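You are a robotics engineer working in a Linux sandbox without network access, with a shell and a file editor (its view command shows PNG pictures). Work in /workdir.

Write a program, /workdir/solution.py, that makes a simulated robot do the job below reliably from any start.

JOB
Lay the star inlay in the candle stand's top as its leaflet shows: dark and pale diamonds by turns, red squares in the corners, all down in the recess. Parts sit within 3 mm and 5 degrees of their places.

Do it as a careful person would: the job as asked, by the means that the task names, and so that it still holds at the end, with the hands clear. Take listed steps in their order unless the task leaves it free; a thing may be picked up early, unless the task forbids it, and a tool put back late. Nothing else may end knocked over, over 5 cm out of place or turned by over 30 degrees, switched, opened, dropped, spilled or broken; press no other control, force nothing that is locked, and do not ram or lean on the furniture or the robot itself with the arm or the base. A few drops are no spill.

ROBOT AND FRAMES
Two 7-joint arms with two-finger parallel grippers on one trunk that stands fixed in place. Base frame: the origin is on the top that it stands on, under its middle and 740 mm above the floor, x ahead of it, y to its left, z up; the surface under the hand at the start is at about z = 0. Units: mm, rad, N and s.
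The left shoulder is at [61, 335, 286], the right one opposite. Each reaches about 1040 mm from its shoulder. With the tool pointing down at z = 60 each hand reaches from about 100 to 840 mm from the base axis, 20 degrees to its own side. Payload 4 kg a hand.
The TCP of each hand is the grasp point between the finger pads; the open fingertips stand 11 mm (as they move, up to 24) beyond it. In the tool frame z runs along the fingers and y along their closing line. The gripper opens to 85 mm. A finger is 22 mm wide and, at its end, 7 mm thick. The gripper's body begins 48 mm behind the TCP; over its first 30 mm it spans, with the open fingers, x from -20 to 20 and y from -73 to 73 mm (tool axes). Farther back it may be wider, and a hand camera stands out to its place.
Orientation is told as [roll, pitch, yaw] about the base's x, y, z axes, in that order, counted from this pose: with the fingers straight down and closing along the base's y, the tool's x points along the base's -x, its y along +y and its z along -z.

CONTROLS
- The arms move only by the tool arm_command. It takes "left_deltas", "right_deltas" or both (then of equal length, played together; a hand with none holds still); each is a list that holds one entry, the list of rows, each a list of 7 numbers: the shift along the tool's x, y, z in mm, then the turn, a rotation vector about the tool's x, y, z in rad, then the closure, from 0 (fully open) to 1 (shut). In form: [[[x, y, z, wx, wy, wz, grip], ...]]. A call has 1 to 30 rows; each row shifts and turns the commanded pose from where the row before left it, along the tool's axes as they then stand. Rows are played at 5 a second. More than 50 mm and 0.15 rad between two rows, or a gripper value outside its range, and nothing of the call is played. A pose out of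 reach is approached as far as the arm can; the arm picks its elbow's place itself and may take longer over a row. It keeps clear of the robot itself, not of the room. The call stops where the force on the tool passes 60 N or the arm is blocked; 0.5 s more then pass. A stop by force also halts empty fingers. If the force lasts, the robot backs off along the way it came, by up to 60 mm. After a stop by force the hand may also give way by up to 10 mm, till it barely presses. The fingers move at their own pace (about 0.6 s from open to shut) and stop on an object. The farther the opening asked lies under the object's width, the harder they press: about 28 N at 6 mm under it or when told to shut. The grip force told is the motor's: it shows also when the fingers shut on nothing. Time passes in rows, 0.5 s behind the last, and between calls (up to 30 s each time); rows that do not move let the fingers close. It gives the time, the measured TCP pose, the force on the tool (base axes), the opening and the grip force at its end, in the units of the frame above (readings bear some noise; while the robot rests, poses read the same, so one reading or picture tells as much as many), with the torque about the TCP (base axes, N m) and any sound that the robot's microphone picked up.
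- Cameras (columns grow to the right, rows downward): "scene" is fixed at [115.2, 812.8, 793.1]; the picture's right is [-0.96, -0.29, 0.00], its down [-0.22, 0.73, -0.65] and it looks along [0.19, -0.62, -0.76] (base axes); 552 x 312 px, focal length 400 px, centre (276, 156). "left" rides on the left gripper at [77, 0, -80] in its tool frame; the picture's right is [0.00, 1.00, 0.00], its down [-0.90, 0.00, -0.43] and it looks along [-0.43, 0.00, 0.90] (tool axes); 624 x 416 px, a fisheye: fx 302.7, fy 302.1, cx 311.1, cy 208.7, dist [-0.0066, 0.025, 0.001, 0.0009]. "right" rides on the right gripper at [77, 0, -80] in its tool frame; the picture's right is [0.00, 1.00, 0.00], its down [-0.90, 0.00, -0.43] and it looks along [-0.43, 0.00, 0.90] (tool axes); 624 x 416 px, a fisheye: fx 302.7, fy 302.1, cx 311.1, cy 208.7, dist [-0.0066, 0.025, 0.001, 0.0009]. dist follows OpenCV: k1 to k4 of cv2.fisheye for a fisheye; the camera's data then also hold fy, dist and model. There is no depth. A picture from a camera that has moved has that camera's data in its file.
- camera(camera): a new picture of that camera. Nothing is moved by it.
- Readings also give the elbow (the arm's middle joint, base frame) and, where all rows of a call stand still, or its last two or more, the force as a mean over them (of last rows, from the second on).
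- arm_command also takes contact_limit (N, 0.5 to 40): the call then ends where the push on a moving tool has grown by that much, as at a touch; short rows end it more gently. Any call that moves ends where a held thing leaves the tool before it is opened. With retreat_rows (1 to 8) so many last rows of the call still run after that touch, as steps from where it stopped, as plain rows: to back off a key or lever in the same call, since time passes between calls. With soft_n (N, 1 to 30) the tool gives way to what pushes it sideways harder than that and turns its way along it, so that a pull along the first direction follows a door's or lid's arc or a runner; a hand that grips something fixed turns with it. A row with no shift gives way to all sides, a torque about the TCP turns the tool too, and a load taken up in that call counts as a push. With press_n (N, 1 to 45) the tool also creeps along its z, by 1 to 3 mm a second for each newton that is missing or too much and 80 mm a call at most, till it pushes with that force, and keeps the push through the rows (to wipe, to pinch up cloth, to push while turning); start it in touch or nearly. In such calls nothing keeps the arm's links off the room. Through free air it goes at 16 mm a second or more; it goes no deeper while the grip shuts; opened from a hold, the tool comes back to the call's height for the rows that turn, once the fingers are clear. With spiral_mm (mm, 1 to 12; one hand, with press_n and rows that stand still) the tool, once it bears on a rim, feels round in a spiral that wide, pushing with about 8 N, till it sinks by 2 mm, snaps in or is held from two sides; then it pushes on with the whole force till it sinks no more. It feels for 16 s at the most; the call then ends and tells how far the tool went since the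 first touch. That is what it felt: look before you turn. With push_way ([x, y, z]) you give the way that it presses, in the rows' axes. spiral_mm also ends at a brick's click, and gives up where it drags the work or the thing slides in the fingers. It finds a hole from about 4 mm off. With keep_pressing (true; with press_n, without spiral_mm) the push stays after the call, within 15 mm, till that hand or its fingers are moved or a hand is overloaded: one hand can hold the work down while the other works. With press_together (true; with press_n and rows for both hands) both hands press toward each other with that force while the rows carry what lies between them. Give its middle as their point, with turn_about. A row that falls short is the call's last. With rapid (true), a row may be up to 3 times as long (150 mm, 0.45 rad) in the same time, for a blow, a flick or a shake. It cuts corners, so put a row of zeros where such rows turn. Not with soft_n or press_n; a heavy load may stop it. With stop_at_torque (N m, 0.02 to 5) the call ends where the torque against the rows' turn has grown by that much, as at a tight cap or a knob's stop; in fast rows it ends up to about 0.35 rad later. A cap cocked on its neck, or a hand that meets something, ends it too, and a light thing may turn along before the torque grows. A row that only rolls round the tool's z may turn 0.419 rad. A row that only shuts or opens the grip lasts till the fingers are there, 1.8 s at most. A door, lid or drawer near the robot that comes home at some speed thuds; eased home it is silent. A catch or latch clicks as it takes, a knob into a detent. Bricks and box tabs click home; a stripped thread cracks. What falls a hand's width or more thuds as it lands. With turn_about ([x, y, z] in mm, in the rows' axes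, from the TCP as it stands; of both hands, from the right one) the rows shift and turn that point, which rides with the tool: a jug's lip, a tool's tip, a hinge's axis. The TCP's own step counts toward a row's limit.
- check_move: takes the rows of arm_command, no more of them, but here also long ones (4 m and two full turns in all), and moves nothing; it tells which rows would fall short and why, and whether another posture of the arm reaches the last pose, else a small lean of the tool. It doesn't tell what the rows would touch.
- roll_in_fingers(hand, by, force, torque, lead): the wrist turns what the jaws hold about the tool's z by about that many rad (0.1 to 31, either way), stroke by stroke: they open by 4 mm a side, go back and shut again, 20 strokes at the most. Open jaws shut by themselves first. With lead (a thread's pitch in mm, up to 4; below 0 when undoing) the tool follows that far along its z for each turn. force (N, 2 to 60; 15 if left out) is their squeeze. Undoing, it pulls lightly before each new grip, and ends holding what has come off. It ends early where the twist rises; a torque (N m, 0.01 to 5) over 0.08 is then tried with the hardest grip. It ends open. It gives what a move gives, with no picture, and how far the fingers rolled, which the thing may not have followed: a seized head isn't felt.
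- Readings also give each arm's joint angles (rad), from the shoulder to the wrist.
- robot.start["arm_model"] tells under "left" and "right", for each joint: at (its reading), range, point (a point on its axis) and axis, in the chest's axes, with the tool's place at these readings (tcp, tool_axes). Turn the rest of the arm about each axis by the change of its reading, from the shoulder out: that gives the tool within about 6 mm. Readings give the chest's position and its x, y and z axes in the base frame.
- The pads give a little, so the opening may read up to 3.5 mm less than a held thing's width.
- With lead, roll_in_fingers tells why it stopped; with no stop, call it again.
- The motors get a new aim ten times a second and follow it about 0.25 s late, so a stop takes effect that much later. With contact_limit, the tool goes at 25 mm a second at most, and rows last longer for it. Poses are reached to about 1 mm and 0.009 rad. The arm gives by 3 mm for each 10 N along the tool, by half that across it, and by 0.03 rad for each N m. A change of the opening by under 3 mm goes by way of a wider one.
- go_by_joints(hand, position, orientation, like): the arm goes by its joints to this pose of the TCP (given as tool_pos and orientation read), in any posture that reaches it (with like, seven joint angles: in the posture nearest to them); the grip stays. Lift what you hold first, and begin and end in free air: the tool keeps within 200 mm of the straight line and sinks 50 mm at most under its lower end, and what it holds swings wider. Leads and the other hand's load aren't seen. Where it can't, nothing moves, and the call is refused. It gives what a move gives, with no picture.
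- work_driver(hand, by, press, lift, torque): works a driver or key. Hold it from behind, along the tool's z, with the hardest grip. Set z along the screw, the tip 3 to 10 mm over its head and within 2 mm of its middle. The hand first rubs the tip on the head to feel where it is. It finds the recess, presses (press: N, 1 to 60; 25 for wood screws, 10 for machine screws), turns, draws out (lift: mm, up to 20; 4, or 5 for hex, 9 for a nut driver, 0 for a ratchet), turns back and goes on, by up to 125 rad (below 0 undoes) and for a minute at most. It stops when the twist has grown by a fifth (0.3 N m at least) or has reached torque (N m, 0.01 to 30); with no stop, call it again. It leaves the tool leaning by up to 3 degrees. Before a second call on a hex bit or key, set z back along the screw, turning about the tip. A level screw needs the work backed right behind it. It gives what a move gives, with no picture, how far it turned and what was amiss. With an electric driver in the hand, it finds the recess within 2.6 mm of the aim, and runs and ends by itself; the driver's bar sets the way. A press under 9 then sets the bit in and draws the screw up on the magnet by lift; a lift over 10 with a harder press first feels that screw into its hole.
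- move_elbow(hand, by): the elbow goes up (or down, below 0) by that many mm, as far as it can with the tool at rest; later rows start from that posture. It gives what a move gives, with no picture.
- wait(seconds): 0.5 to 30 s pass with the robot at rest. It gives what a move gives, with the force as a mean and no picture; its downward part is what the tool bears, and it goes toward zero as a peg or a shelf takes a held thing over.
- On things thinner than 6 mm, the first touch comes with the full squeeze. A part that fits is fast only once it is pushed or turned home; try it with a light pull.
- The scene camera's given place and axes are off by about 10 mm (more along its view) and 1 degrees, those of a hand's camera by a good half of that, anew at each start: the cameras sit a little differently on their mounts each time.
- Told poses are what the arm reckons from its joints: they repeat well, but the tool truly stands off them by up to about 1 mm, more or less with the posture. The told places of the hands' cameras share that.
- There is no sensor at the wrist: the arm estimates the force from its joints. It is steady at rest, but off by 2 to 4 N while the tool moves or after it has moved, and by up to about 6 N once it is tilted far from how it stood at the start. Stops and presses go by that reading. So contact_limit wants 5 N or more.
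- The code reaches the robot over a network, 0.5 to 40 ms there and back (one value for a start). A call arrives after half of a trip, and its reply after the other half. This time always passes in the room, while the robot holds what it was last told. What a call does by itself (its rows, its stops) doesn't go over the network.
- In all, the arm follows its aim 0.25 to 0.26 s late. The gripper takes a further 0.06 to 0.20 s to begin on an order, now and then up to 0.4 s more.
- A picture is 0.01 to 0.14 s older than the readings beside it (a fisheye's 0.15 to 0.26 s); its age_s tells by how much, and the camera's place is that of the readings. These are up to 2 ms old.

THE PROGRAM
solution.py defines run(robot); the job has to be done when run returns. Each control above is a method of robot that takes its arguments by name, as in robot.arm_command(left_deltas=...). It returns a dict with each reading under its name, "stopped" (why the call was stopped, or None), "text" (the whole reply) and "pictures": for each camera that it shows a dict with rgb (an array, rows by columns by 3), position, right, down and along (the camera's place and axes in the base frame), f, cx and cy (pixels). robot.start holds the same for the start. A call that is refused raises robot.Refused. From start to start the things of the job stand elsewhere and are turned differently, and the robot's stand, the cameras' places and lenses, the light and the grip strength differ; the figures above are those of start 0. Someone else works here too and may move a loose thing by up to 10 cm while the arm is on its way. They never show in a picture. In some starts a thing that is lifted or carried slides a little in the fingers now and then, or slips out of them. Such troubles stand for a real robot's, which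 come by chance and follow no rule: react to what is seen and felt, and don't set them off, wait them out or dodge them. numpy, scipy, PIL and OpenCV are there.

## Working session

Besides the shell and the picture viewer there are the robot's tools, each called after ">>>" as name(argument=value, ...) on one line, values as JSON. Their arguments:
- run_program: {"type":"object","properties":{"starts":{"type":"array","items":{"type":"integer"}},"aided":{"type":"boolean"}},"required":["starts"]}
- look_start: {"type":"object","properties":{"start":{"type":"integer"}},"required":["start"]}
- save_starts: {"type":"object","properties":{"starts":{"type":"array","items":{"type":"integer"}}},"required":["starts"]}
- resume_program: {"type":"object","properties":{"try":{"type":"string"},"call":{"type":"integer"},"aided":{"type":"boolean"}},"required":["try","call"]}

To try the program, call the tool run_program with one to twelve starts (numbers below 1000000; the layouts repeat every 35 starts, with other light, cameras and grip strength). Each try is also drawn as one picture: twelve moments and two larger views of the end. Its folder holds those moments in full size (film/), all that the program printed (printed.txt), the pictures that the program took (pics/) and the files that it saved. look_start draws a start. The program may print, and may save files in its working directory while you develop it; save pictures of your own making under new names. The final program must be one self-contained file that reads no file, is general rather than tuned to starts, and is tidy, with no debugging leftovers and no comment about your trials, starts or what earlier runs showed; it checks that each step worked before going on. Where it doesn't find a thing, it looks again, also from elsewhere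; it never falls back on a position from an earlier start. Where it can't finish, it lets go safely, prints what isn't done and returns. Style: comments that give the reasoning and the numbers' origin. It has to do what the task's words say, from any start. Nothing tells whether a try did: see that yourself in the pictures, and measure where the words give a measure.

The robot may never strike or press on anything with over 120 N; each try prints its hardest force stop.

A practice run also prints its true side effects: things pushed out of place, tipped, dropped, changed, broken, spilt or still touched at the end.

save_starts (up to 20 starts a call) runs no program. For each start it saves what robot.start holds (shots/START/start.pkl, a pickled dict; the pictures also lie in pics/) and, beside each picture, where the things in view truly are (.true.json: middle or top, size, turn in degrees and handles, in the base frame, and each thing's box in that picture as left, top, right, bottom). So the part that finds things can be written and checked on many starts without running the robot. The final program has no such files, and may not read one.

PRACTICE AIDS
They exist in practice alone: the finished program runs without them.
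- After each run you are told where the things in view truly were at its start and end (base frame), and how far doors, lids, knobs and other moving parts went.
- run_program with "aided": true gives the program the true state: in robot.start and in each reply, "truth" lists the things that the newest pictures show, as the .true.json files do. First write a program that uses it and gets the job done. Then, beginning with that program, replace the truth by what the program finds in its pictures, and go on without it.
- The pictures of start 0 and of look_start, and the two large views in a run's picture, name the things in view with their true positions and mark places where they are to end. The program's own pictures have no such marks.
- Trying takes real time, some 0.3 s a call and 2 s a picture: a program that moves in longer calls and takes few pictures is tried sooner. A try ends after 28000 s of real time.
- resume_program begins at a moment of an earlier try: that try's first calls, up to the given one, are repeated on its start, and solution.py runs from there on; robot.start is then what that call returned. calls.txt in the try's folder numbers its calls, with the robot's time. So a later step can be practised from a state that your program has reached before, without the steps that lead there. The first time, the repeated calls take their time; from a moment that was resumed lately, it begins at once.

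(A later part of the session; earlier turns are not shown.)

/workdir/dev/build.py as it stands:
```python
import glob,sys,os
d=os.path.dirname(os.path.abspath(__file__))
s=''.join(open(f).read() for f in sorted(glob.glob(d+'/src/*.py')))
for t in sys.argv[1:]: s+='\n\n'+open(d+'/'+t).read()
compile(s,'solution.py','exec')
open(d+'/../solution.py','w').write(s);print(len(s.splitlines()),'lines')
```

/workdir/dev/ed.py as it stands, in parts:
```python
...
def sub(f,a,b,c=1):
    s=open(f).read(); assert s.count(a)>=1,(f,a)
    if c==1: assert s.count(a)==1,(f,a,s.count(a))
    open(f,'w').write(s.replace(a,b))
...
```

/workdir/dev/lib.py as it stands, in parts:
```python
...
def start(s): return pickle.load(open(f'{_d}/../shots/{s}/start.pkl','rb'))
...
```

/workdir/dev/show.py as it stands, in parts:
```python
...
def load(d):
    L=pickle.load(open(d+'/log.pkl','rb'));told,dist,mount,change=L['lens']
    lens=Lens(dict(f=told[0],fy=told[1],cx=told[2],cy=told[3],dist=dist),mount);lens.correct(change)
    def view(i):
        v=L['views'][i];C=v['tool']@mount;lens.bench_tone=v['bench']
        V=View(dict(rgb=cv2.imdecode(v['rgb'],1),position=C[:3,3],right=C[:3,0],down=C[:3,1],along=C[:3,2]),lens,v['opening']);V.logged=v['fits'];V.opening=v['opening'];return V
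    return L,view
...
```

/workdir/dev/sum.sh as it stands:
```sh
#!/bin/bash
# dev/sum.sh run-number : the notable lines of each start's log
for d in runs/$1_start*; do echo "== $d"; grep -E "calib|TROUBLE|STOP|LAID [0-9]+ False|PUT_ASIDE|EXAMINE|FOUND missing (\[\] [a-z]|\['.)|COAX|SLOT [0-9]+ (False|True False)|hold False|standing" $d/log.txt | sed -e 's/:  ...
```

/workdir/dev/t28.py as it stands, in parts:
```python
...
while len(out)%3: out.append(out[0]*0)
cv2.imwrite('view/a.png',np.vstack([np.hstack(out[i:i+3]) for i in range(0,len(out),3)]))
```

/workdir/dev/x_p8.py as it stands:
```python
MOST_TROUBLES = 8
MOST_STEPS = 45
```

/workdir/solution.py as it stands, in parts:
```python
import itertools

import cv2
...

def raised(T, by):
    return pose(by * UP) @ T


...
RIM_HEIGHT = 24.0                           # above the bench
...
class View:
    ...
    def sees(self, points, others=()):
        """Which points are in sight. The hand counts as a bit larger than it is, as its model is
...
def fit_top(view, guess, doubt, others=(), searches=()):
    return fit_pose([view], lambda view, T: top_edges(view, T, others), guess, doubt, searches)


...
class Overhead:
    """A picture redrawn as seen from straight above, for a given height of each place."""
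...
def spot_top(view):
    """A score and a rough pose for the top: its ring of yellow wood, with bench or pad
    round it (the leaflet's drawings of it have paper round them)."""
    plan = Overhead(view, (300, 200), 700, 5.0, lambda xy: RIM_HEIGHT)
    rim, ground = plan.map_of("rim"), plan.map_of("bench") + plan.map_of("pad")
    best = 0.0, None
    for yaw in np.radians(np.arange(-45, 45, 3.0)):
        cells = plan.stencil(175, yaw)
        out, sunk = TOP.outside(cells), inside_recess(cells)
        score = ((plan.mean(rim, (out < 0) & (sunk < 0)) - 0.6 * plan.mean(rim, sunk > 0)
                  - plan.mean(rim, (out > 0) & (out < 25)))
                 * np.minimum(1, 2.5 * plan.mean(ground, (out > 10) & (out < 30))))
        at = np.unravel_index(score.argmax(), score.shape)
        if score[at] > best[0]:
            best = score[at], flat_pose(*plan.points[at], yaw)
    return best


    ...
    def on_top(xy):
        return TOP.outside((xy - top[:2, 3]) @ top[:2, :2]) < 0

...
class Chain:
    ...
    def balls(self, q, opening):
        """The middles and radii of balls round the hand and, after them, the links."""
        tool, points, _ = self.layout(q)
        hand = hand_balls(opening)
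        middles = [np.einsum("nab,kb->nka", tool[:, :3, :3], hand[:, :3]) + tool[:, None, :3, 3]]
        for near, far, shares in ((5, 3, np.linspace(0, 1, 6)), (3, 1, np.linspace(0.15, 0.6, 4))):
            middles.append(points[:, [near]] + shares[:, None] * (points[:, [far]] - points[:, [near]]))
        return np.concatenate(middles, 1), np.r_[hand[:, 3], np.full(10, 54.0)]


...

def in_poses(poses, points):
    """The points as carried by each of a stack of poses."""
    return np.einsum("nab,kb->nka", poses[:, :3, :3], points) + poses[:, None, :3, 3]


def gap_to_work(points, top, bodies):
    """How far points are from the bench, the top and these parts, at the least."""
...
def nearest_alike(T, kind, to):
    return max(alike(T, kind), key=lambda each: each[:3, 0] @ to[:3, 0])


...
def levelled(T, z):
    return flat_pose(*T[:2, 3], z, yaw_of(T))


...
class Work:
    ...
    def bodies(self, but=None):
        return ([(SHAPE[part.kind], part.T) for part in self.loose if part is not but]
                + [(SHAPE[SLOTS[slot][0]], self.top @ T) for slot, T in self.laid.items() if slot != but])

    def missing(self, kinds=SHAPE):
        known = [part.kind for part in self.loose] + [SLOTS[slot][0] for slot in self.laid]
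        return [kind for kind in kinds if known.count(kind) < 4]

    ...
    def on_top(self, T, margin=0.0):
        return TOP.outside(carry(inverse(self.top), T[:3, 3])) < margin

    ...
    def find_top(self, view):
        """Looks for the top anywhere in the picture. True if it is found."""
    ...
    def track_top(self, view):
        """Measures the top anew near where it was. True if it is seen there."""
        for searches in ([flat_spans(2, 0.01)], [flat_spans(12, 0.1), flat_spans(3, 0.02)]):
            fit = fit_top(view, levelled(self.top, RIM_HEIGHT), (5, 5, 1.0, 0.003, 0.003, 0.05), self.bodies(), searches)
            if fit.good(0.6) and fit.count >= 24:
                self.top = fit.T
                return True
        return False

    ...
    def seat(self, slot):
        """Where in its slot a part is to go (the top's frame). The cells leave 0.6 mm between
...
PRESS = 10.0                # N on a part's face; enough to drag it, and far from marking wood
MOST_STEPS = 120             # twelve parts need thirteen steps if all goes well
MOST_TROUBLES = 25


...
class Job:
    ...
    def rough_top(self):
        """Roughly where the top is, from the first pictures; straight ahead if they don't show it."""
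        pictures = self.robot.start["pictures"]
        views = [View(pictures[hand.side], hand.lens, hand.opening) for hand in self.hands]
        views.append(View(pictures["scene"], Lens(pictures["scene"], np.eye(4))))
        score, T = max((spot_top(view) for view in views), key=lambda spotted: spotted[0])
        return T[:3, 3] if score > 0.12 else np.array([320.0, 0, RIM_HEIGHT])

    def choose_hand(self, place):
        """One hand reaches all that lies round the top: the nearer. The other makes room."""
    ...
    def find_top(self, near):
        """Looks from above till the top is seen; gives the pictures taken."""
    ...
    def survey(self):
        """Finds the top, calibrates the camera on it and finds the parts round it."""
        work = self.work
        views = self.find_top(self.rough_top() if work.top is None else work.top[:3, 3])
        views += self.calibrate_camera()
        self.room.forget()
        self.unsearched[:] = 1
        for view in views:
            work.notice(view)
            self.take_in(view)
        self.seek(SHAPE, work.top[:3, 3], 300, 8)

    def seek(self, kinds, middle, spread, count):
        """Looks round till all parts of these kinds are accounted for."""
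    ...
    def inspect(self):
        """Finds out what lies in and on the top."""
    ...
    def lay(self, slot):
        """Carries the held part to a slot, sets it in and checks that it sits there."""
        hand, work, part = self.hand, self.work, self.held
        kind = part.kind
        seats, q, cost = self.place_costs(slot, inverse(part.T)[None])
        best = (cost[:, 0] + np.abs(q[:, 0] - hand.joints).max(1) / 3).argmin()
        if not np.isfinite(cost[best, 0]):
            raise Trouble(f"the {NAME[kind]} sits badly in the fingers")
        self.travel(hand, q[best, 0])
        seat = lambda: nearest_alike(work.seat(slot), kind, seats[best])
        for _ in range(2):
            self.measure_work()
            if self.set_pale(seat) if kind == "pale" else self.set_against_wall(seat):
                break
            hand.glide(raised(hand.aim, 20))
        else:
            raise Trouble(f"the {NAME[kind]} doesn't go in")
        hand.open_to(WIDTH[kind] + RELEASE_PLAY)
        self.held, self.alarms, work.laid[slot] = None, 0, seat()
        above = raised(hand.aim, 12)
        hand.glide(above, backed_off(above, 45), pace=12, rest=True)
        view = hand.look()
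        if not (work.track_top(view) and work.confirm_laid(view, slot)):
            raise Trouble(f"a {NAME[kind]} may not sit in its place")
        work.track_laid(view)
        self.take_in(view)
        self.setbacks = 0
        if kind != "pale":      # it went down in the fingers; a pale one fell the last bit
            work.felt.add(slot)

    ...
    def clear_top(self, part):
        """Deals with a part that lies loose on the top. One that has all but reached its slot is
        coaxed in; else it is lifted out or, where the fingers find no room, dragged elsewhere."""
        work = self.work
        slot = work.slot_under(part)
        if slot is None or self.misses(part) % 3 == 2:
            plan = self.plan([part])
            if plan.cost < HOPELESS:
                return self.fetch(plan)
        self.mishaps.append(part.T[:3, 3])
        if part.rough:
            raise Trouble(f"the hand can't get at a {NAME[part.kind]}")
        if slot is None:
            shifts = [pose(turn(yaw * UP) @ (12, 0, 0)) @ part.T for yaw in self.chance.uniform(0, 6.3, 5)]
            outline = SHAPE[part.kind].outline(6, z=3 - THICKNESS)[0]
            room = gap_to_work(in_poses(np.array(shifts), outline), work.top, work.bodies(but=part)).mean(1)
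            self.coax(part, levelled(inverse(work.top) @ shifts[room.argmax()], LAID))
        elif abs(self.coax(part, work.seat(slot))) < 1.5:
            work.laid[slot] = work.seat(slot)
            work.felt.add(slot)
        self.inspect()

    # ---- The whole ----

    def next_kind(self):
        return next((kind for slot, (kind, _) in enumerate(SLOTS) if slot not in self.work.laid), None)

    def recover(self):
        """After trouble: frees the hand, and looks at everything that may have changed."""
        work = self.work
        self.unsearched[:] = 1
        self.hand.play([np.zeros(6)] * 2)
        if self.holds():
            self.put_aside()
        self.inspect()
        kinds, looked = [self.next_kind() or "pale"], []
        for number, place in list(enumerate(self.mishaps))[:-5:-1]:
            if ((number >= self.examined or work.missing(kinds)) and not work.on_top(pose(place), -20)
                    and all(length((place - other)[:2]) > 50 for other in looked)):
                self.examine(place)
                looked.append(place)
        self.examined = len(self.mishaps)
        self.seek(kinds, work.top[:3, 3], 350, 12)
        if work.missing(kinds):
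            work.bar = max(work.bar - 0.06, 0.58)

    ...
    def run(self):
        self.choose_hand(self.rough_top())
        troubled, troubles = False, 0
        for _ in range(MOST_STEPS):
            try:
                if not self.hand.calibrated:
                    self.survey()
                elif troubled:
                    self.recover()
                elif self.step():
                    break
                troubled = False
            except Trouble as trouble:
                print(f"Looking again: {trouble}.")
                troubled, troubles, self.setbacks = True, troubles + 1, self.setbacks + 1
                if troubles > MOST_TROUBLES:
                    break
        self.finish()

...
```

```bash
cd /workdir && cat dev/ed.py && cat dev/log.py | head -120 && awk 'length>120{print FILENAME": "FNR": "length}' dev/src/*.py; python3 -m pyflakes --version 2>&1 | head -1
```

```text
A,B,C,D,R,F,G,H=['dev/src/'+n+'.py' for n in 'a_geometry b_vision c_arm d_hand e_room f_grips g_work h_job'.split()]
def sub(f,a,b,c=1):
    s=open(f).read(); assert s.count(a)>=1,(f,a)
    if c==1: assert s.count(a)==1,(f,a,s.count(a))
    open(f,'w').write(s.replace(a,b))
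def between(f,a,b,new):
    s=open(f).read(); assert s.count(a)==1,(f,a,s.count(a)); i=s.index(a); j=s.index(b,i+len(a)) if b else len(s)
    open(f,'w').write(s[:i]+new+s[j:])
# ---- development logging (not part of the final program) ----
import pickle, time, traceback
np.set_printoptions(suppress=True, linewidth=200, precision=2)
_LOG = open('log.txt', 'w')
_S = {'job': None, 'views': [], 'n': 0}
def _t():
    j = _S['job']; return max(h.reading['t'] for h in j.hands) if j else 0
def _p(*a): print('%6.1f' % _t(), *a, file=_LOG, flush=True)
def _f(T): return '(%.1f %.1f %.1f y%.1f t%.1f)' % (*T[:3, 3], np.degrees(yaw_of(T)), np.degrees(tilt_of(T)))
def _wrap(cls, name, after=None, before=None):
    f = getattr(cls, name)
    def g(self, *a, **k):
        if before: before(self, *a, **k)
        r = f(self, *a, **k)
        if after: after(self, r, *a, **k)
        return r
    setattr(cls, name, g)
def _look(self, v):
    v.id = len(_S['views']); v.fits = []; v.opening = self.opening
    _S['views'].append(dict(rgb=cv2.imencode('.png', np.uint8(v.rgb))[1], tool=v.tool, opening=v.opening, fits=v.fits, bench=v.bench_tone))
    _p('look', v.id, 'tool', _f(v.tool @ pose(axes=TOOL_DOWN)), 'w', self.opening)
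_wrap(Hand, 'look', _look)
_wrap(Hand, 'play', lambda s, r, *a, **k: r or _p('STOP', s.reading['stopped'], _f(s.pose @ pose(axes=TOOL_DOWN)), s.reading[s.side + '_force']))
def _hop(s, r, q):
    if np.abs(s.joints - q).max() > 0.2: _p('HOP off', s.joints - q)
_wrap(Hand, 'hop', _hop)
_wrap(Hand, 'follow', None, lambda s, ps: len(ps) > 1 and _p('  via', [s.chain.tool_pose(q)[0][:3, 3].round().tolist() for q in ps]))
_fp = fit_pose
def fit_pose(views, edges_at, guess, doubt, searches=()):
    r = _fp(views, edges_at, guess, doubt, searches); _S.setdefault('fits', []).append(r)
    for view in views:
        if hasattr(view, 'fits') and r.count:
            e = edges_at(view, r.T); view.fits.append((e.surface, e.points, e.normals, r.T.copy(), r.support))
    return r
def _hold(s, r, view, kind, guess, across):
    f = _S['fits'][-1]; _p('  hold', s.measured, 'moved', (s.T - inverse(view.tool) @ guess)[:3, 3], 'sup %.2f n%d' % (f.support, f.count), 'at', s.T[:3, 3], 'bias', _S['job'].hand.bias[:3, 3])
_wrap(Hold, '__init__', _hold)
def _kept(s, r, view):
    view.fits.append((s.crosswise.surface, s.crosswise.points, s.crosswise.normals, view.tool @ s.frame, r)); _p('  kept %.2f' % r)
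_wrap(Hold, 'kept', _kept)
_ti = Trouble.__init__
def _trouble(s, m): _ti(s, m); _p('TROUBLE', m, _f(_S['job'].hand.pose @ pose(axes=TOOL_DOWN)))
Trouble.__init__ = _trouble
_cal = calibrate
def calibrate(lens, views, tops):
    r = _cal(lens, views, tops); _p('calib', lens.change * [1, 1, 1, 1e3, 1e3, 1e3, 1e3, 1, 1, 1e3], _f(r[0]), 'dis %.2f' % r[1]); return r
_wrap(Work, 'find_top', lambda s, r, *a, **k: _p('  find_top', r, s.top is not None and _f(s.top)))
_wrap(Work, 'track_top', lambda s, r, v, *a, **k: _p('  top', r, _f(s.top), 'sup %.2f n%d' % (v.fits[-1][4], len(v.fits[-1][1])) if v.fits else ''))
def _notice(s, r, v):
    k = ''.join(sorted(p.kind[0] for p in s.loose))
    if k != _S.get('k'): _p('  loose', ' '.join('%s(%.0f,%.0f,%.0f)' % (p.kind[0], *p.T[:3, 3]) for p in s.loose))
    _S['k'] = k
_wrap(Work, 'notice', _notice)
_wrap(Job, 'plan', lambda s, r, *a, **k: _p('PLAN', r.part.kind, _f(r.part.T), 'slot', r.slot, 'cost %.1f' % r.cost, 'tilt %.0f' % np.degrees(np.arcsin(r.grip[2, 0])), 'open %.0f' % r.grips.opening, 'q', r.posture))
_wrap(Job, 'grip', lambda s, r, plan: _p('  picked', plan.slot, 'w', s.hand.opening, s.hand.reading[s.hand.side + '_finger_force']))
def _settle(s, r, place, within, back):
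    m = step_between(s.work.top @ place, s.hand.pose @ s.held.T); _p('  settled', r, m[:3], 'rot', 1e3 * m[3:], 'F', s.hand.reading[s.hand.side + '_force'])
_wrap(Job, 'settle_at', _settle)
def _offs(s, slot):
    kind, P = SLOTS[slot]; out = []
    for f in _S['fits']:
        m = step_between(P, nearest_alike(inverse(s.top) @ f.T, kind, P)); out.append('%s %s s%.2f n%d' % (m[:3], np.degrees(m[3:]).round(1), f.support, f.count))
    return ' | '.join(out)
def _slot(s, r, views, slot):
    if _S['fits'] or not r: _p('  SLOT', slot, r, slot in s.laid, 'col', face_likeness(views, SLOTS[slot][0], s.top @ SLOTS[slot][1], s.bodies(but=slot)), '|', _offs(s, slot))
_wrap(Work, 'check_slot', _slot, lambda *a: _S.update(fits=[]))
def _pre(s, view, slot):
    _S.update(fits=[]); kind, P = SLOTS[slot]; _S['exp'] = step_between(P, nearest_alike(s.laid[slot], kind, P))
_wrap(Work, 'confirm_laid', lambda s, r, view, slot: _p('  LAID', slot, r, 'exp', _S['exp'][:2], '%.1f' % np.degrees(_S['exp'][5]), '|', _offs(s, slot)), _pre)
_wrap(Work, 'fit_fallen', lambda s, r, views, kind, guess, eye: _p('  fallen', kind, _f(guess), '->', _f(r.T), 's%.2f n%d' % (r.support, r.count)))
_wrap(Work, 'find_fallen', lambda s, r, *a: _p('  FOUND missing', s.missing(), ' '.join('%s%s%s' % (p.kind[0], 'R' * p.rough, _f(p.T)) for p in s.loose if p.rough or s.on_top(p.T) or tilt_of(p.T) > .02)))
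_fs = fit_standing
def fit_standing(views, kind, *a):
    r = _fs(views, kind, *a); _p('  standing', kind, '%.2f' % r[0], r[1] is not None and _f(r[1])); return r
_wrap(Job, 'coax', lambda s, r, part, goal: _p('  COAXED %.2f' % r, s.hand.reading[s.hand.side + '_force'], s.hand.reading['text'][:150].replace('\n', ' ')), lambda s, part, goal: _p('COAX', part.kind, _f(inverse(s.work.top) @ part.T), '->', _f(goal)))
for _n in ('recover', 'put_aside', 'inspect', 'seek', 'examine'):
    _wrap(Job, _n, None, lambda s, *a, _n=_n: _p(_n.upper(), *(a if _n == 'examine' else ())))
def _snap(s, *a):
    w = s.work; _S.setdefault('snaps', []).append(dict(t=_t(), top=w.top.copy(), laid={k: T.copy() for k, T in w.laid.items()}, loose=[(p.kind, p.T.copy()) for p in w.loose], felt=set(w.felt), across=list(s.across), mishaps=list(s.mishaps), held=s.held is not None))
_wrap(Job, 'step', None, _snap); _wrap(Job, 'recover', None, _snap)
def run(robot):
    t0 = time.process_time()
    for c in ('left', 'right', 'scene'):
        if c not in robot.start['pictures']: robot.start['pictures'].update(robot.camera(camera=c)['pictures'])
    job = _S['job'] = Job(robot)
    try: globals().get('DEV_RUN', Job.run)(job)
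    except Exception: traceback.print_exc(file=__import__('sys').stdout)
    vs = _S['views']
    L = job.hand.lens
    pickle.dump(dict(views=vs, snaps=_S.get('snaps'), side=job.hand.side, lens=(L.told, L.dist, L.told_mount, L.change), height=np.int16(job.room.height), green=job.room.plain, top=job.work.top, laid=job.work.laid,
                     loose=[(p.kind, p.T) for p in job.work.loose]), open('log.pkl', 'wb'))
    print('END t=%.0f cpu=%.0f laid %d views %d mem %d' % (_t(), time.process_time() - t0, len(job.work.laid), len(vs), __import__('resource').getrusage(0).ru_maxrss // 1024))
dev/src/g_work.py: 125: 121
python3.13: No module named pyflakes
```

```bash
cd /workdir && cat > /tmp/e1.py <<'EOF'
exec(open('dev/ed.py').read())
sub(A,'import itertools\n','''"""Lays the star inlay in the candle stand's top: red squares, then dark diamonds, then pale
ones, which is the leaflet's order.

The parts have 0.6 mm of play, while cameras and arms are off by 1 to 10 mm. So one hand does
all the work, and its own camera all the measuring:

1. The hand finds the top, and calibrates its camera on the top's edges.
2. It looks round for the parts. The same pictures give a map of the free room, which keeps
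   the arm off the leaflet and the furniture.
3. Each part is measured from close by, gripped by two sides and measured again in the fingers.
   Over the recess, the top and the neighbours are measured too; the part is lined up with them,
   lowered by touch, let go and looked at.
4. After any trouble (a part moved, slid, dropped or caught on an edge), the hand puts down what
   it holds and looks at the work anew. The next step follows from what it then sees.
5. The job ends when pictures from three sides show all twelve parts down in their places.
"""

import itertools
''')
blk='''def in_poses(poses, points):
    """The points as carried by each of a stack of poses."""
    return np.einsum("nab,kb->nka", poses[:, :3, :3], points) + poses[:, None, :3, 3]


'''
sub(F,blk,'')
sub(A,'def raised(T, by):',blk+'def raised(T, by):')
sub(C,'''[np.einsum("nab,kb->nka", tool[:, :3, :3], hand[:, :3]) + tool[:, None, :3, 3]]''','[in_poses(tool, hand[:, :3])]')
sub(B,'''    plan = Overhead(view, (300, 200), 700, 5.0, lambda xy: RIM_HEIGHT)
''','''    plan = Overhead(view, (300, 0), 900, 5.0, lambda xy: RIM_HEIGHT)       # all that the hands reach
''')
sub(G,'''            fit = fit_top(view, levelled(self.top, RIM_HEIGHT), (5, 5, 1.0, 0.003, 0.003, 0.05), self.bodies(), searches)
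''','''            fit = fit_top(view, levelled(self.top, RIM_HEIGHT), (5, 5, 1.0, 0.003, 0.003, 0.05),
                          self.bodies(), searches)
''')
sub(H,'''MOST_STEPS = 120             # twelve parts need thirteen steps if all goes well
MOST_TROUBLES = 25
''','''MOST_STEPS = 120            # twelve parts need thirteen steps if all goes well
MOST_TROUBLES = 25          # two for each part; more than that is no longer bad luck
''')
sub(H,'''        hand, work, part = self.hand, self.work, self.held
        kind = part.kind
        seats, q, cost''','''        def seat():         # worked out anew after each picture, from the neighbours as then seen
            return nearest_alike(work.seat(slot), kind, seats[best])

        hand, work, part = self.hand, self.work, self.held
        kind = part.kind
        seats, q, cost''')
sub(H,'''        seat = lambda: nearest_alike(work.seat(slot), kind, seats[best])
''','')
sub(H,'''        views = self.find_top(self.rough_top() if work.top is None else work.top[:3, 3])
''','''        near = self.rough_top() if work.top is None else work.top[:3, 3]
        self.choose_hand(near)
        views = self.find_top(near)
''')
sub(H,'''        self.choose_hand(self.rough_top())
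        troubled''','''        troubled''')
sub(H,'''            except Trouble as trouble:
                print(''','''            # A degenerate picture or fit ends a step like any other trouble, not the whole job.
            except (Trouble, self.robot.Refused, ValueError, cv2.error) as trouble:
                print(''')
sub(H,'''        self.inspect()
        kinds, looked = [self.next_kind() or "pale"], []
''','''        self.inspect()
        # Shadows among the laid parts can pass for a part on edge; that counts only if it is nowhere else.
        doubted = [part for part in work.loose if part.rough and work.on_top(part.T)]
        work.loose = [part for part in work.loose if part not in doubted]
        kinds, looked = [self.next_kind() or "pale"], []
''')
sub(H,'''        self.seek(kinds, work.top[:3, 3], 350, 12)
''','''        self.seek(kinds, work.top[:3, 3], 350, 12)
        work.loose += [part for part in doubted if work.missing([part.kind])]
''')
EOF
python3 /tmp/e1.py && python3 dev/build.py && ls dev/*.py | tr '\n' ' ' && cat > /tmp/t_top.py <<'EOF'
import sys,pickle,json,time,numpy as np
sys.path.insert(0,'/workdir')
import solution as S
class Rb: pass
for s in range(40):
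    st=pickle.load(open(f'shots/{s}/start.pkl','rb')); r=Rb(); r.start=st
    t=time.process_time(); job=S.Job(r); p=job.rough_top(); dt=time.process_time()-t
    import glob
    tr=[x for f in glob.glob(f'shots/{s}/pics/*.true.json') for x in json.load(open(f))['things'] if x['name']=='candle stand top'][0]['centre']
    print(s,p.round(),tr,'err %.0f'%np.hypot(*(p[:2]-tr[:2])),'%.1fs'%dt)
EOF
python3 /tmp/t_top.py
```

```text
2343 lines
dev/build.py dev/camlib.py dev/e1.py dev/e2.py dev/e3.py dev/e4.py dev/e5.py dev/e6.py dev/ed.py dev/explib.py dev/lib.py dev/log.py dev/mkres.py dev/mont.py dev/plot.py dev/show.py dev/summ.py dev/summ2.py dev/t1.py dev/t10.py dev/t11.py dev/t12.py dev/t13.py dev/t14.py dev/t15.py dev/t16.py dev/t17.py dev/t18.py dev/t19.py dev/t2.py dev/t20.py dev/t21.py dev/t22.py dev/t23.py dev/t24.py dev/t25.py dev/t26.py dev/t27.py dev/t28.py dev/t29.py dev/t3.py dev/t30.py dev/t31.py dev/t4.py dev/t5.py dev/t6.py dev/t7.py dev/t8.py dev/t9.py dev/x_d1.py dev/x_d2.py dev/x_p3.py dev/x_p8.py dev/x_res.py dev/x_survey.py 0 [340. 195.  24.] [340.0, 195.0, 14.0] err 0 2.9s
1 [260. 200.  24.] [256.0, 205.0, 14.0] err 6 2.9s
2 [335. 185.  24.] [340.0, 195.0, 14.0] err 11 2.9s
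3 [215. 135.  24.] [213.0, 144.0, 14.0] err 9 2.8s
4 [370. 515.  24.] [370.0, 510.0, 14.0] err 5 2.8s
5 [315. 510.  24.] [333.0, 493.0, 14.0] err 25 2.9s
6 [375. 190.  24.] [374.0, 186.0, 14.0] err 4 2.8s
7 [215. 485.  24.] [224.0, 501.0, 14.0] err 18 2.8s
8 [290. 515.  24.] [286.0, 514.0, 14.0] err 4 2.8s
9 [225. 570.  24.] [226.0, 564.0, 14.0] err 6 2.8s
10 [250. 210.  24.] [243.0, 209.0, 14.0] err 7 2.8s
11 [315. 125.  24.] [319.0, 131.0, 14.0] err 7 3.0s
12 [335. 495.  24.] [340.0, 495.0, 14.0] err 5 3.0s
13 [350. 485.  24.] [340.0, 495.0, 14.0] err 14 2.9s
14 [290. 150.  24.] [290.0, 145.0, 14.0] err 5 2.9s
15 [325. 500.  24.] [340.0, 495.0, 14.0] err 16 3.3s
16 [275. 145.  24.] [263.0, 144.0, 14.0] err 12 3.0s
17 [285. 545.  24.] [290.0, 545.0, 14.0] err 5 2.8s
18 [335. 205.  24.] [340.0, 195.0, 14.0] err 11 2.9s
19 [335. 205.  24.] [340.0, 195.0, 14.0] err 11 3.1s
20 [295. 140.  24.] [290.0, 145.0, 14.0] err 7 2.8s
21 [230. 495.  24.] [239.0, 496.0, 14.0] err 9 2.8s
22 [340. 200.  24.] [343.0, 201.0, 14.0] err 3 2.8s
23 [345. 190.  24.] [340.0, 195.0, 14.0] err 7 2.8s
24 [345. 190.  24.] [340.0, 195.0, 14.0] err 7 2.9s
25 [285. 560.  24.] [290.0, 545.0, 14.0] err 16 3.0s
26 [335. 195.  24.] [340.0, 195.0, 14.0] err 5 3.2s
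27 [300. 145.  24.] [295.0, 136.0, 14.0] err 10 3.1s
28 [345. 185.  24.] [340.0, 195.0, 14.0] err 11 3.1s
29 [340. 195.  24.] [350.0, 192.0, 14.0] err 10 3.1s
30 [305. 455.  24.] [284.0, 443.0, 14.0] err 24 3.1s
31 [295. 540.  24.] [293.0, 538.0, 14.0] err 3 3.1s
32 [280. 565.  24.] [290.0, 545.0, 14.0] err 22 3.1s
33 [295. 445.  24.] [290.0, 445.0, 14.0] err 5 3.2s
34 [265. 555.  24.] [289.0, 554.0, 14.0] err 24 3.2s
35 [340. 190.  24.] [340.0, 195.0, 14.0] err 5 3.2s
36 [255. 205.  24.] [256.0, 205.0, 14.0] err 1 3.1s
37 [330. 190.  24.] [340.0, 195.0, 14.0] err 11 3.1s
38 [225. 125.  24.] [213.0, 144.0, 14.0] err 22 3.1s
39 [370. 520.  24.] [370.0, 510.0, 14.0] err 10 3.1s
```

```bash
cd /workdir && diff -r dev/src dev/src_027 | grep -c '^[<>]' && grep -n "doubted\|def seat\|choose_hand\|Refused" dev/src/h_job.py && python3 dev/build.py log.py x_p8.py && ls runs | tail -8
```

```text
54
88:    def choose_hand(self, place):
179:        self.choose_hand(near)
444:        def seat():         # worked out anew after each picture, from the neighbours as then seen
641:        doubted = [part for part in work.loose if part.rough and work.on_top(part.T)]
642:        work.loose = [part for part in work.loose if part not in doubted]
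651:        work.loose += [part for part in doubted if work.missing([part.kind])]
683:            except (Trouble, self.robot.Refused, ValueError, cv2.error) as trouble:
2441 lines
026_start64
026_start82
027_start65
027_start66
027_start67
027_start68
027_start69
027_start93
```

>>> run_program(starts=[109,127,141,148,114,116])

```text
start 109: the program ran to its end; ended at 506 s after 349 calls; force stops 0; side effects: none; picture: runs/028_start109/film.png
truly, at the start (base frame, mm): candle stand top middle [370.0, 510.0, 14.0], turned -171.0 degrees; walnut diamond middle [116.0, 724.0, 7.0], turned -166.0 degrees; holly diamond middle [123.0, 569.0, 7.0], turned -97.0 degrees; walnut diamond middle [365.0, 694.0, 7.0], turned 9.0 degrees; holly diamond middle [334.0, 764.0, 7.0], turned -31.0 degrees; walnut diamond middle [114.0, 426.0, 7.0], turned 97.0 degrees; holly diamond middle [135.0, 243.0, 7.0], turned -56.0 degrees; walnut diamond middle [284.0, 260.0, 7.0], turned 40.0 degrees; holly diamond middle [380.0, 263.0, 7.0], turned 115.0 degrees; padauk square middle [488.0, 757.0, 7.0], turned -97.0 degrees; padauk square middle [464.0, 689.0, 7.0], turned -85.0 degrees; padauk square middle [467.0, 290.0, 7.0], turned 20.0 degrees; padauk square middle [499.0, 151.0, 7.0], turned -37.0 degrees; retaining ring middle [347.0, 135.0, 12.0], turned -90.0 degrees; air cap middle [283.0, 92.0, 18.0], turned -90.0 degrees; fluid nozzle middle [273.0, 165.0, 11.0], turned -90.0 degrees
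truly, at the end (base frame, mm): candle stand top middle [370.0, 510.0, 14.0], turned -171.0 degrees; walnut diamond middle [349.0, 544.0, 26.0], turned 121.0 degrees; holly diamond middle [379.0, 547.0, 26.0], turned -105.0 degrees; walnut diamond middle [404.0, 531.0, 26.0], turned 31.0 degrees; holly diamond middle [407.0, 500.0, 26.0], turned -15.0 degrees; walnut diamond middle [391.0, 476.0, 26.0], turned 121.0 degrees; holly diamond middle [361.0, 473.0, 26.0], turned 75.0 degrees; walnut diamond middle [336.0, 490.0, 26.0], turned 31.0 degrees; holly diamond middle [332.0, 520.0, 26.0], turned 167.0 degrees; padauk square middle [413.0, 568.0, 26.0], turned -81.0 degrees; padauk square middle [327.0, 452.0, 26.0], turned -81.0 degrees; padauk square middle [429.0, 467.0, 26.0], turned 99.0 degrees; padauk square middle [312.0, 553.0, 26.0], turned 9.0 degrees; inlay leaflet middle [619.0, 495.0, 133.0], turned -90.0 degrees; fluid nozzle middle [273.0, 165.0, 11.0], turned -90.0 degrees; retaining ring middle [347.0, 135.0, 12.0], turned -90.0 degrees
truly, parts that move: right pull-out support slides from 0 (shut) to 260 (open) mm: 0 at the start, 0 to 0 on the way, 0 at the end
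The star is laid.
END t=506 cpu=67 laid 12 views 78 mem 229

start 127: the program ran to its end; ended at 598 s after 386 calls; force stops 0; side effects: none; picture: runs/028_start127/film.png
truly, at the start (base frame, mm): candle stand top middle [343.0, 201.0, 14.0], turned -90.0 degrees; walnut diamond middle [138.0, 433.0, 7.0], turned 90.0 degrees; holly diamond middle [164.0, 340.0, 7.0], turned 10.0 degrees; walnut diamond middle [344.0, 369.0, 7.0], turned -19.0 degrees; holly diamond middle [342.0, 450.0, 7.0], turned 37.0 degrees; walnut diamond middle [179.0, 32.0, 7.0], turned 164.0 degrees; holly diamond middle [220.0, -61.0, 7.0], turned 20.0 degrees; walnut diamond middle [381.0, -69.0, 7.0], turned 27.0 degrees; holly diamond middle [372.0, 23.0, 7.0], turned 2.0 degrees; padauk square middle [568.0, 470.0, 7.0], turned 120.0 degrees; padauk square middle [429.0, 435.0, 7.0], turned -154.0 degrees; padauk square middle [461.0, 10.0, 7.0], turned -79.0 degrees; padauk square middle [475.0, -83.0, 7.0], turned 3.0 degrees; retaining ring middle [347.0, -165.0, 12.0], turned -90.0 degrees; fluid nozzle middle [273.0, -135.0, 11.0], turned -90.0 degrees; air cap middle [283.0, -208.0, 18.0], turned -90.0 degrees
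truly, at the end (base frame, mm): candle stand top middle [343.0, 201.0, 14.0], turned -90.0 degrees; walnut diamond middle [328.0, 237.0, 26.0], turned 113.0 degrees; holly diamond middle [307.0, 215.0, 26.0], turned -22.0 degrees; walnut diamond middle [359.0, 164.0, 26.0], turned -67.0 degrees; holly diamond middle [359.0, 237.0, 26.0], turned 68.0 degrees; walnut diamond middle [306.0, 186.0, 26.0], turned -157.0 degrees; holly diamond middle [328.0, 166.0, 26.0], turned 68.0 degrees; walnut diamond middle [380.0, 216.0, 26.0], turned 23.0 degrees; holly diamond middle [380.0, 186.0, 26.0], turned -23.0 degrees; padauk square middle [292.0, 252.0, 26.0], turned 90.0 degrees; padauk square middle [394.0, 252.0, 26.0], turned -180.0 degrees; padauk square middle [394.0, 150.0, 26.0], turned -90.0 degrees; padauk square middle [292.0, 150.0, 26.0], turned 0.0 degrees; inlay leaflet middle [619.0, 195.0, 133.0], turned -90.0 degrees; fluid nozzle middle [273.0, -135.0, 11.0], turned -90.0 degrees; air baffle middle [205.0, -135.0, 5.0], turned -90.0 degrees
truly, parts that move: right pull-out support slides from 0 (shut) to 260 (open) mm: 0 at the start, 0 to 0 on the way, 0 at the end
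The star is laid.
END t=598 cpu=77 laid 12 views 84 mem 229

start 141: the program ran to its end; ended at 649 s after 420 calls; force stops 0; side effects: none; picture: runs/028_start141/film.png
truly, at the start (base frame, mm): candle stand top middle [256.0, 205.0, 14.0], turned 168.0 degrees; walnut diamond middle [153.0, 402.0, 7.0], turned -89.0 degrees; holly diamond middle [271.0, 380.0, 7.0], turned -176.0 degrees; walnut diamond middle [365.0, 397.0, 7.0], turned -47.0 degrees; holly diamond middle [390.0, 479.0, 7.0], turned -7.0 degrees; walnut diamond middle [201.0, 27.0, 7.0], turned 9.0 degrees; holly diamond middle [138.0, -86.0, 7.0], turned -120.0 degrees; walnut diamond middle [263.0, -59.0, 7.0], turned 163.0 degrees; holly diamond middle [355.0, 21.0, 7.0], turned 167.0 degrees; padauk square middle [541.0, 492.0, 7.0], turned 24.0 degrees; padauk square middle [456.0, 416.0, 7.0], turned 103.0 degrees; padauk square middle [474.0, -8.0, 7.0], turned -97.0 degrees; padauk square middle [399.0, -44.0, 7.0], turned -88.0 degrees; inlay leaflet middle [621.0, 208.0, 133.0], turned -91.0 degrees; fluid nozzle middle [273.0, -135.0, 11.0], turned -90.0 degrees; retaining ring middle [347.0, -165.0, 12.0], turned -90.0 degrees
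truly, at the end (base frame, mm): candle stand top middle [256.0, 205.0, 14.0], turned 169.0 degrees; walnut diamond middle [248.0, 244.0, 26.0], turned 102.0 degrees; holly diamond middle [224.0, 227.0, 26.0], turned 146.0 degrees; walnut diamond middle [264.0, 166.0, 26.0], turned -79.0 degrees; holly diamond middle [278.0, 237.0, 26.0], turned 56.0 degrees; walnut diamond middle [295.0, 213.0, 26.0], turned 11.0 degrees; holly diamond middle [235.0, 173.0, 26.0], turned -124.0 degrees; walnut diamond middle [217.0, 198.0, 26.0], turned -169.0 degrees; holly diamond middle [288.0, 183.0, 26.0], turned 146.0 degrees; padauk square middle [216.0, 265.0, 26.0], turned 169.0 degrees; padauk square middle [296.0, 145.0, 26.0], turned 79.0 degrees; padauk square middle [196.0, 165.0, 26.0], turned -11.0 degrees; padauk square middle [316.0, 245.0, 26.0], turned -11.0 degrees; inlay leaflet middle [621.0, 208.0, 133.0], turned -91.0 degrees; fluid nozzle middle [273.0, -135.0, 11.0], turned -90.0 degrees; air baffle middle [205.0, -135.0, 5.0], turned -90.0 degrees
truly, parts that move: right pull-out support slides from 0 (shut) to 260 (open) mm: 0 at the start, 0 to 0 on the way, 0 at the end
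Looking again: the fingers missed a dark diamond.
The star is laid.
END t=649 cpu=86 laid 12 views 92 mem 229

start 148: the program ran to its end; ended at 643 s after 425 calls; force stops 0; side effects: none; picture: runs/028_start148/film.png
truly, at the start (base frame, mm): candle stand top middle [286.0, 514.0, 14.0], turned 87.0 degrees; walnut diamond middle [219.0, 717.0, 7.0], turned 120.0 degrees; holly diamond middle [75.0, 631.0, 7.0], turned 25.0 degrees; walnut diamond middle [316.0, 693.0, 7.0], turned 121.0 degrees; holly diamond middle [311.0, 818.0, 7.0], turned 21.0 degrees; walnut diamond middle [166.0, 341.0, 7.0], turned -14.0 degrees; holly diamond middle [222.0, 222.0, 7.0], turned 169.0 degrees; walnut diamond middle [432.0, 196.0, 7.0], turned -67.0 degrees; holly diamond middle [315.0, 297.0, 7.0], turned -10.0 degrees; padauk square middle [441.0, 793.0, 7.0], turned 145.0 degrees; padauk square middle [434.0, 716.0, 7.0], turned -28.0 degrees; padauk square middle [455.0, 315.0, 7.0], turned -62.0 degrees; padauk square middle [538.0, 201.0, 7.0], turned -125.0 degrees; air cap middle [283.0, 92.0, 18.0], turned -90.0 degrees; retaining ring middle [347.0, 135.0, 12.0], turned -90.0 degrees; head gasket middle [205.0, 92.0, 18.0], turned -90.0 degrees
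truly, at the end (base frame, mm): candle stand top middle [286.0, 514.0, 14.0], turned 87.0 degrees; walnut diamond middle [273.0, 552.0, 26.0], turned 110.0 degrees; holly diamond middle [320.0, 497.0, 26.0], turned -25.0 degrees; walnut diamond middle [299.0, 477.0, 26.0], turned 110.0 degrees; holly diamond middle [252.0, 531.0, 26.0], turned -26.0 degrees; walnut diamond middle [249.0, 501.0, 26.0], turned 19.0 degrees; holly diamond middle [302.0, 548.0, 26.0], turned -116.0 degrees; walnut diamond middle [324.0, 528.0, 26.0], turned 20.0 degrees; holly diamond middle [270.0, 480.0, 26.0], turned 65.0 degrees; padauk square middle [233.0, 466.0, 26.0], turned -93.0 degrees; padauk square middle [237.0, 568.0, 26.0], turned -93.0 degrees; padauk square middle [340.0, 563.0, 26.0], turned -3.0 degrees; padauk square middle [335.0, 461.0, 26.0], turned -93.0 degrees; inlay leaflet middle [625.0, 532.0, 133.0], turned -90.0 degrees; fluid nozzle middle [273.0, 165.0, 11.0], turned -90.0 degrees; air baffle middle [205.0, 165.0, 5.0], turned -90.0 degrees
truly, parts that move: right pull-out support slides from 0 (shut) to 260 (open) mm: 0 at the start, 0 to 0 on the way, 0 at the end
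Looking again: the dark diamond sits badly in the fingers.
The star is laid.
END t=643 cpu=80 laid 12 views 90 mem 229

start 114: the program ran to its end; ended at 584 s after 397 calls; force stops 0; side effects: none; picture: runs/028_start114/film.png
truly, at the start (base frame, mm): candle stand top middle [226.0, 564.0, 14.0], turned -91.0 degrees; walnut diamond middle [7.0, 702.0, 7.0], turned -149.0 degrees; holly diamond middle [154.0, 738.0, 7.0], turned -164.0 degrees; walnut diamond middle [306.0, 723.0, 7.0], turned -5.0 degrees; holly diamond middle [269.0, 800.0, 7.0], turned 52.0 degrees; walnut diamond middle [30.0, 497.0, 7.0], turned -98.0 degrees; holly diamond middle [294.0, 249.0, 7.0], turned 6.0 degrees; walnut diamond middle [337.0, 329.0, 7.0], turned -166.0 degrees; holly diamond middle [212.0, 349.0, 7.0], turned 21.0 degrees; padauk square middle [373.0, 840.0, 7.0], turned -86.0 degrees; padauk square middle [411.0, 772.0, 7.0], turned -111.0 degrees; padauk square middle [422.0, 310.0, 7.0], turned -20.0 degrees; padauk square middle [389.0, 239.0, 7.0], turned 104.0 degrees; spray gun leaflet middle [569.0, -60.0, 133.0], turned -90.0 degrees; retaining ring middle [297.0, 185.0, 12.0], turned -90.0 degrees; air cap middle [233.0, 142.0, 18.0], turned -90.0 degrees
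truly, at the end (base frame, mm): candle stand top middle [226.0, 564.0, 14.0], turned -91.0 degrees; walnut diamond middle [211.0, 600.0, 26.0], turned 111.0 degrees; holly diamond middle [261.0, 548.0, 26.0], turned 156.0 degrees; walnut diamond middle [263.0, 578.0, 26.0], turned 23.0 degrees; holly diamond middle [191.0, 579.0, 26.0], turned -25.0 degrees; walnut diamond middle [190.0, 549.0, 26.0], turned -158.0 degrees; holly diamond middle [242.0, 599.0, 26.0], turned 67.0 degrees; walnut diamond middle [241.0, 527.0, 26.0], turned -68.0 degrees; holly diamond middle [211.0, 527.0, 26.0], turned 67.0 degrees; padauk square middle [175.0, 513.0, 26.0], turned -1.0 degrees; padauk square middle [278.0, 614.0, 26.0], turned -91.0 degrees; padauk square middle [176.0, 616.0, 26.0], turned 89.0 degrees; padauk square middle [277.0, 512.0, 26.0], turned 179.0 degrees; inlay leaflet middle [566.0, 541.0, 133.0], turned -91.0 degrees; fluid nozzle middle [223.0, 215.0, 11.0], turned -90.0 degrees; air baffle middle [155.0, 215.0, 5.0], turned -90.0 degrees
truly, parts that move: right pull-out support slides from 0 (shut) to 260 (open) mm: 0 at the start, 0 to 0 on the way, 0 at the end
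Looking again: the fingers missed a pale diamond.
The star is laid.
END t=584 cpu=72 laid 12 views 84 mem 229

start 116: the program ran to its end; ended at 643 s after 423 calls; force stops 0; side effects: none; picture: runs/028_start116/film.png
truly, at the start (base frame, mm): candle stand top middle [319.0, 131.0, 14.0], turned -177.0 degrees; walnut diamond middle [271.0, 421.0, 7.0], turned 105.0 degrees; holly diamond middle [191.0, 302.0, 7.0], turned 18.0 degrees; walnut diamond middle [321.0, 326.0, 7.0], turned -8.0 degrees; holly diamond middle [362.0, 410.0, 7.0], turned -94.0 degrees; walnut diamond middle [248.0, -41.0, 7.0], turned 12.0 degrees; holly diamond middle [262.0, -114.0, 7.0], turned -18.0 degrees; walnut diamond middle [364.0, -133.0, 7.0], turned 89.0 degrees; holly diamond middle [361.0, -29.0, 7.0], turned -12.0 degrees; padauk square middle [527.0, 381.0, 7.0], turned -43.0 degrees; padauk square middle [437.0, 299.0, 7.0], turned 14.0 degrees; padauk square middle [432.0, -96.0, 7.0], turned 5.0 degrees; padauk square middle [523.0, -172.0, 7.0], turned 98.0 degrees; inlay leaflet middle [599.0, 95.0, 133.0], turned -84.0 degrees; retaining ring middle [347.0, -215.0, 12.0], turned -90.0 degrees; fluid nozzle middle [273.0, -185.0, 11.0], turned -90.0 degrees
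truly, at the end (base frame, mm): candle stand top middle [319.0, 131.0, 14.0], turned -177.0 degrees; walnut diamond middle [283.0, 113.0, 26.0], turned -154.0 degrees; holly diamond middle [283.0, 145.0, 26.0], turned -20.0 degrees; walnut diamond middle [303.0, 166.0, 26.0], turned -65.0 degrees; holly diamond middle [332.0, 166.0, 26.0], turned -110.0 degrees; walnut diamond middle [356.0, 148.0, 26.0], turned 26.0 degrees; holly diamond middle [306.0, 95.0, 26.0], turned 70.0 degrees; walnut diamond middle [336.0, 95.0, 26.0], turned 116.0 degrees; holly diamond middle [357.0, 118.0, 26.0], turned -20.0 degrees; padauk square middle [271.0, 77.0, 26.0], turned -87.0 degrees; padauk square middle [368.0, 185.0, 26.0], turned 3.0 degrees; padauk square middle [373.0, 83.0, 26.0], turned 3.0 degrees; padauk square middle [266.0, 180.0, 26.0], turned -177.0 degrees; inlay leaflet middle [599.0, 95.0, 133.0], turned -84.0 degrees; fluid nozzle middle [273.0, -185.0, 11.0], turned -90.0 degrees; air baffle middle [205.0, -185.0, 5.0], turned -90.0 degrees
truly, parts that move: right pull-out support slides from 0 (shut) to 260 (open) mm: 0 at the start, 0 to 0 on the way, 0 at the end
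Looking again: the fingers missed a red square.
Looking again: a dark diamond has slid in the fingers.
The star is laid.
END t=643 cpu=79 laid 12 views 90 mem 231
```

```bash
cd /workdir && python3 - <<'EOF'
import glob,json
out=[]
for s in range(35):
    l=[x for f in glob.glob(f'shots/{s}/pics/*.true.json') for x in json.load(open(f))['things'] if x['name']=='inlay leaflet']
    out.append(f"{s}:({l[0]['centre'][0]:.0f},{l[0]['centre'][1]:.0f},{l[0]['yaw']:.0f})" if l else f'{s}:-')
print(' '.join(out))
EOF
dev/sum.sh 028 2>&1 | cut -c1-170 | grep -v calib | head -50
```

```text
0:(616,141,-91) 1:(621,208,-91) 2:(616,170,-91) 3:(559,120,-89) 4:- 5:- 6:(617,179,-88) 7:(619,495,-90) 8:- 9:- 10:(609,169,-89) 11:(599,95,-84) 12:- 13:(619,495,-90) 14:(569,145,-90) 15:- 16:(554,115,-86) 17:- 18:(626,206,-90) 19:(619,202,-92) 20:(556,145,-90) 21:- 22:(619,195,-90) 23:(610,209,-94) 24:(619,195,-90) 25:- 26:- 27:(570,146,-90) 28:(619,207,-89) 29:- 30:(551,449,-88) 31:- 32:- 33:- 34:-
== runs/028_start109
== runs/028_start114
 410.1 TROUBLE the fingers missed a pale diamond (267.1 798.5 31.2 y29.3 t0.1)
 429.7 EXAMINE [267.67 798.81  13.  ]
== runs/028_start116
 117.9 TROUBLE the fingers missed a red square (525.8 380.8 28.5 y-42.4 t0.3)
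 139.4 EXAMINE [525.98 380.01  13.  ]
 383.1 TROUBLE a dark diamond has slid in the fingers (266.8 97.1 91.8 y-132.3 t26.2)
 384.1 PUT_ASIDE
 393.4 STOP stopped in row 15 (left hand) (139.3 -63.4 36.1 y-97.6 t26.0) [0.7, -0.1, 2.8]
== runs/028_start127
 344.2 PUT_ASIDE
== runs/028_start141
 316.3 TROUBLE the fingers missed a dark diamond (272.2 -58.8 31.8 y4.7 t26.1)
 336.5 EXAMINE [263.13 -59.94  13.  ]
 430.3 PUT_ASIDE
== runs/028_start148
 341.5 TROUBLE the dark diamond sits badly in the fingers (200.0 348.1 86.8 y9.3 t34.1)
 342.5 PUT_ASIDE
 579.5 PUT_ASIDE
```

```bash
cd /workdir && ls runs/028_start148/film | tr '\n' ' '; cat > dev/filmdiff.py <<'EOF'
import sys,glob,cv2,numpy as np
tiles=[]
for d in sys.argv[1:]:
    fs=[f for f in sorted(glob.glob(d+'/film/*.png'))]
    ims=[cv2.imread(f) for f in fs]; ims=[i for i in ims if i.shape==ims[0].shape][:12]
    a,b=ims[0],ims[-1]
    ga,gb=(cv2.cvtColor(i,cv2.COLOR_BGR2GRAY) for i in (a,b))
    t=cv2.resize(np.dstack([ga,ga,gb]),(640,360),interpolation=cv2.INTER_AREA)
    cv2.putText(t,d.split('/')[-1],(5,15),0,0.5,(0,255,255),1); tiles.append(t)
while len(tiles)%2 and len(tiles)>1: tiles.append(0*tiles[0])
cv2.imwrite('view/a.png',np.vstack([np.hstack(tiles[i:i+2]) for i in range(0,len(tiles),2)]))
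EOF
python3 dev/filmdiff.py runs/028_start148 runs/028_start114 runs/027_start68 runs/028_start127
```

```text
00_0s.png 01_24s.png 02_53s.png 03_102s.png 04_128s.png 05_160s.png 06_200s.png 07_249s.png 08_308s.png 09_431s.png 10_535s.png 11_643s.png 
```

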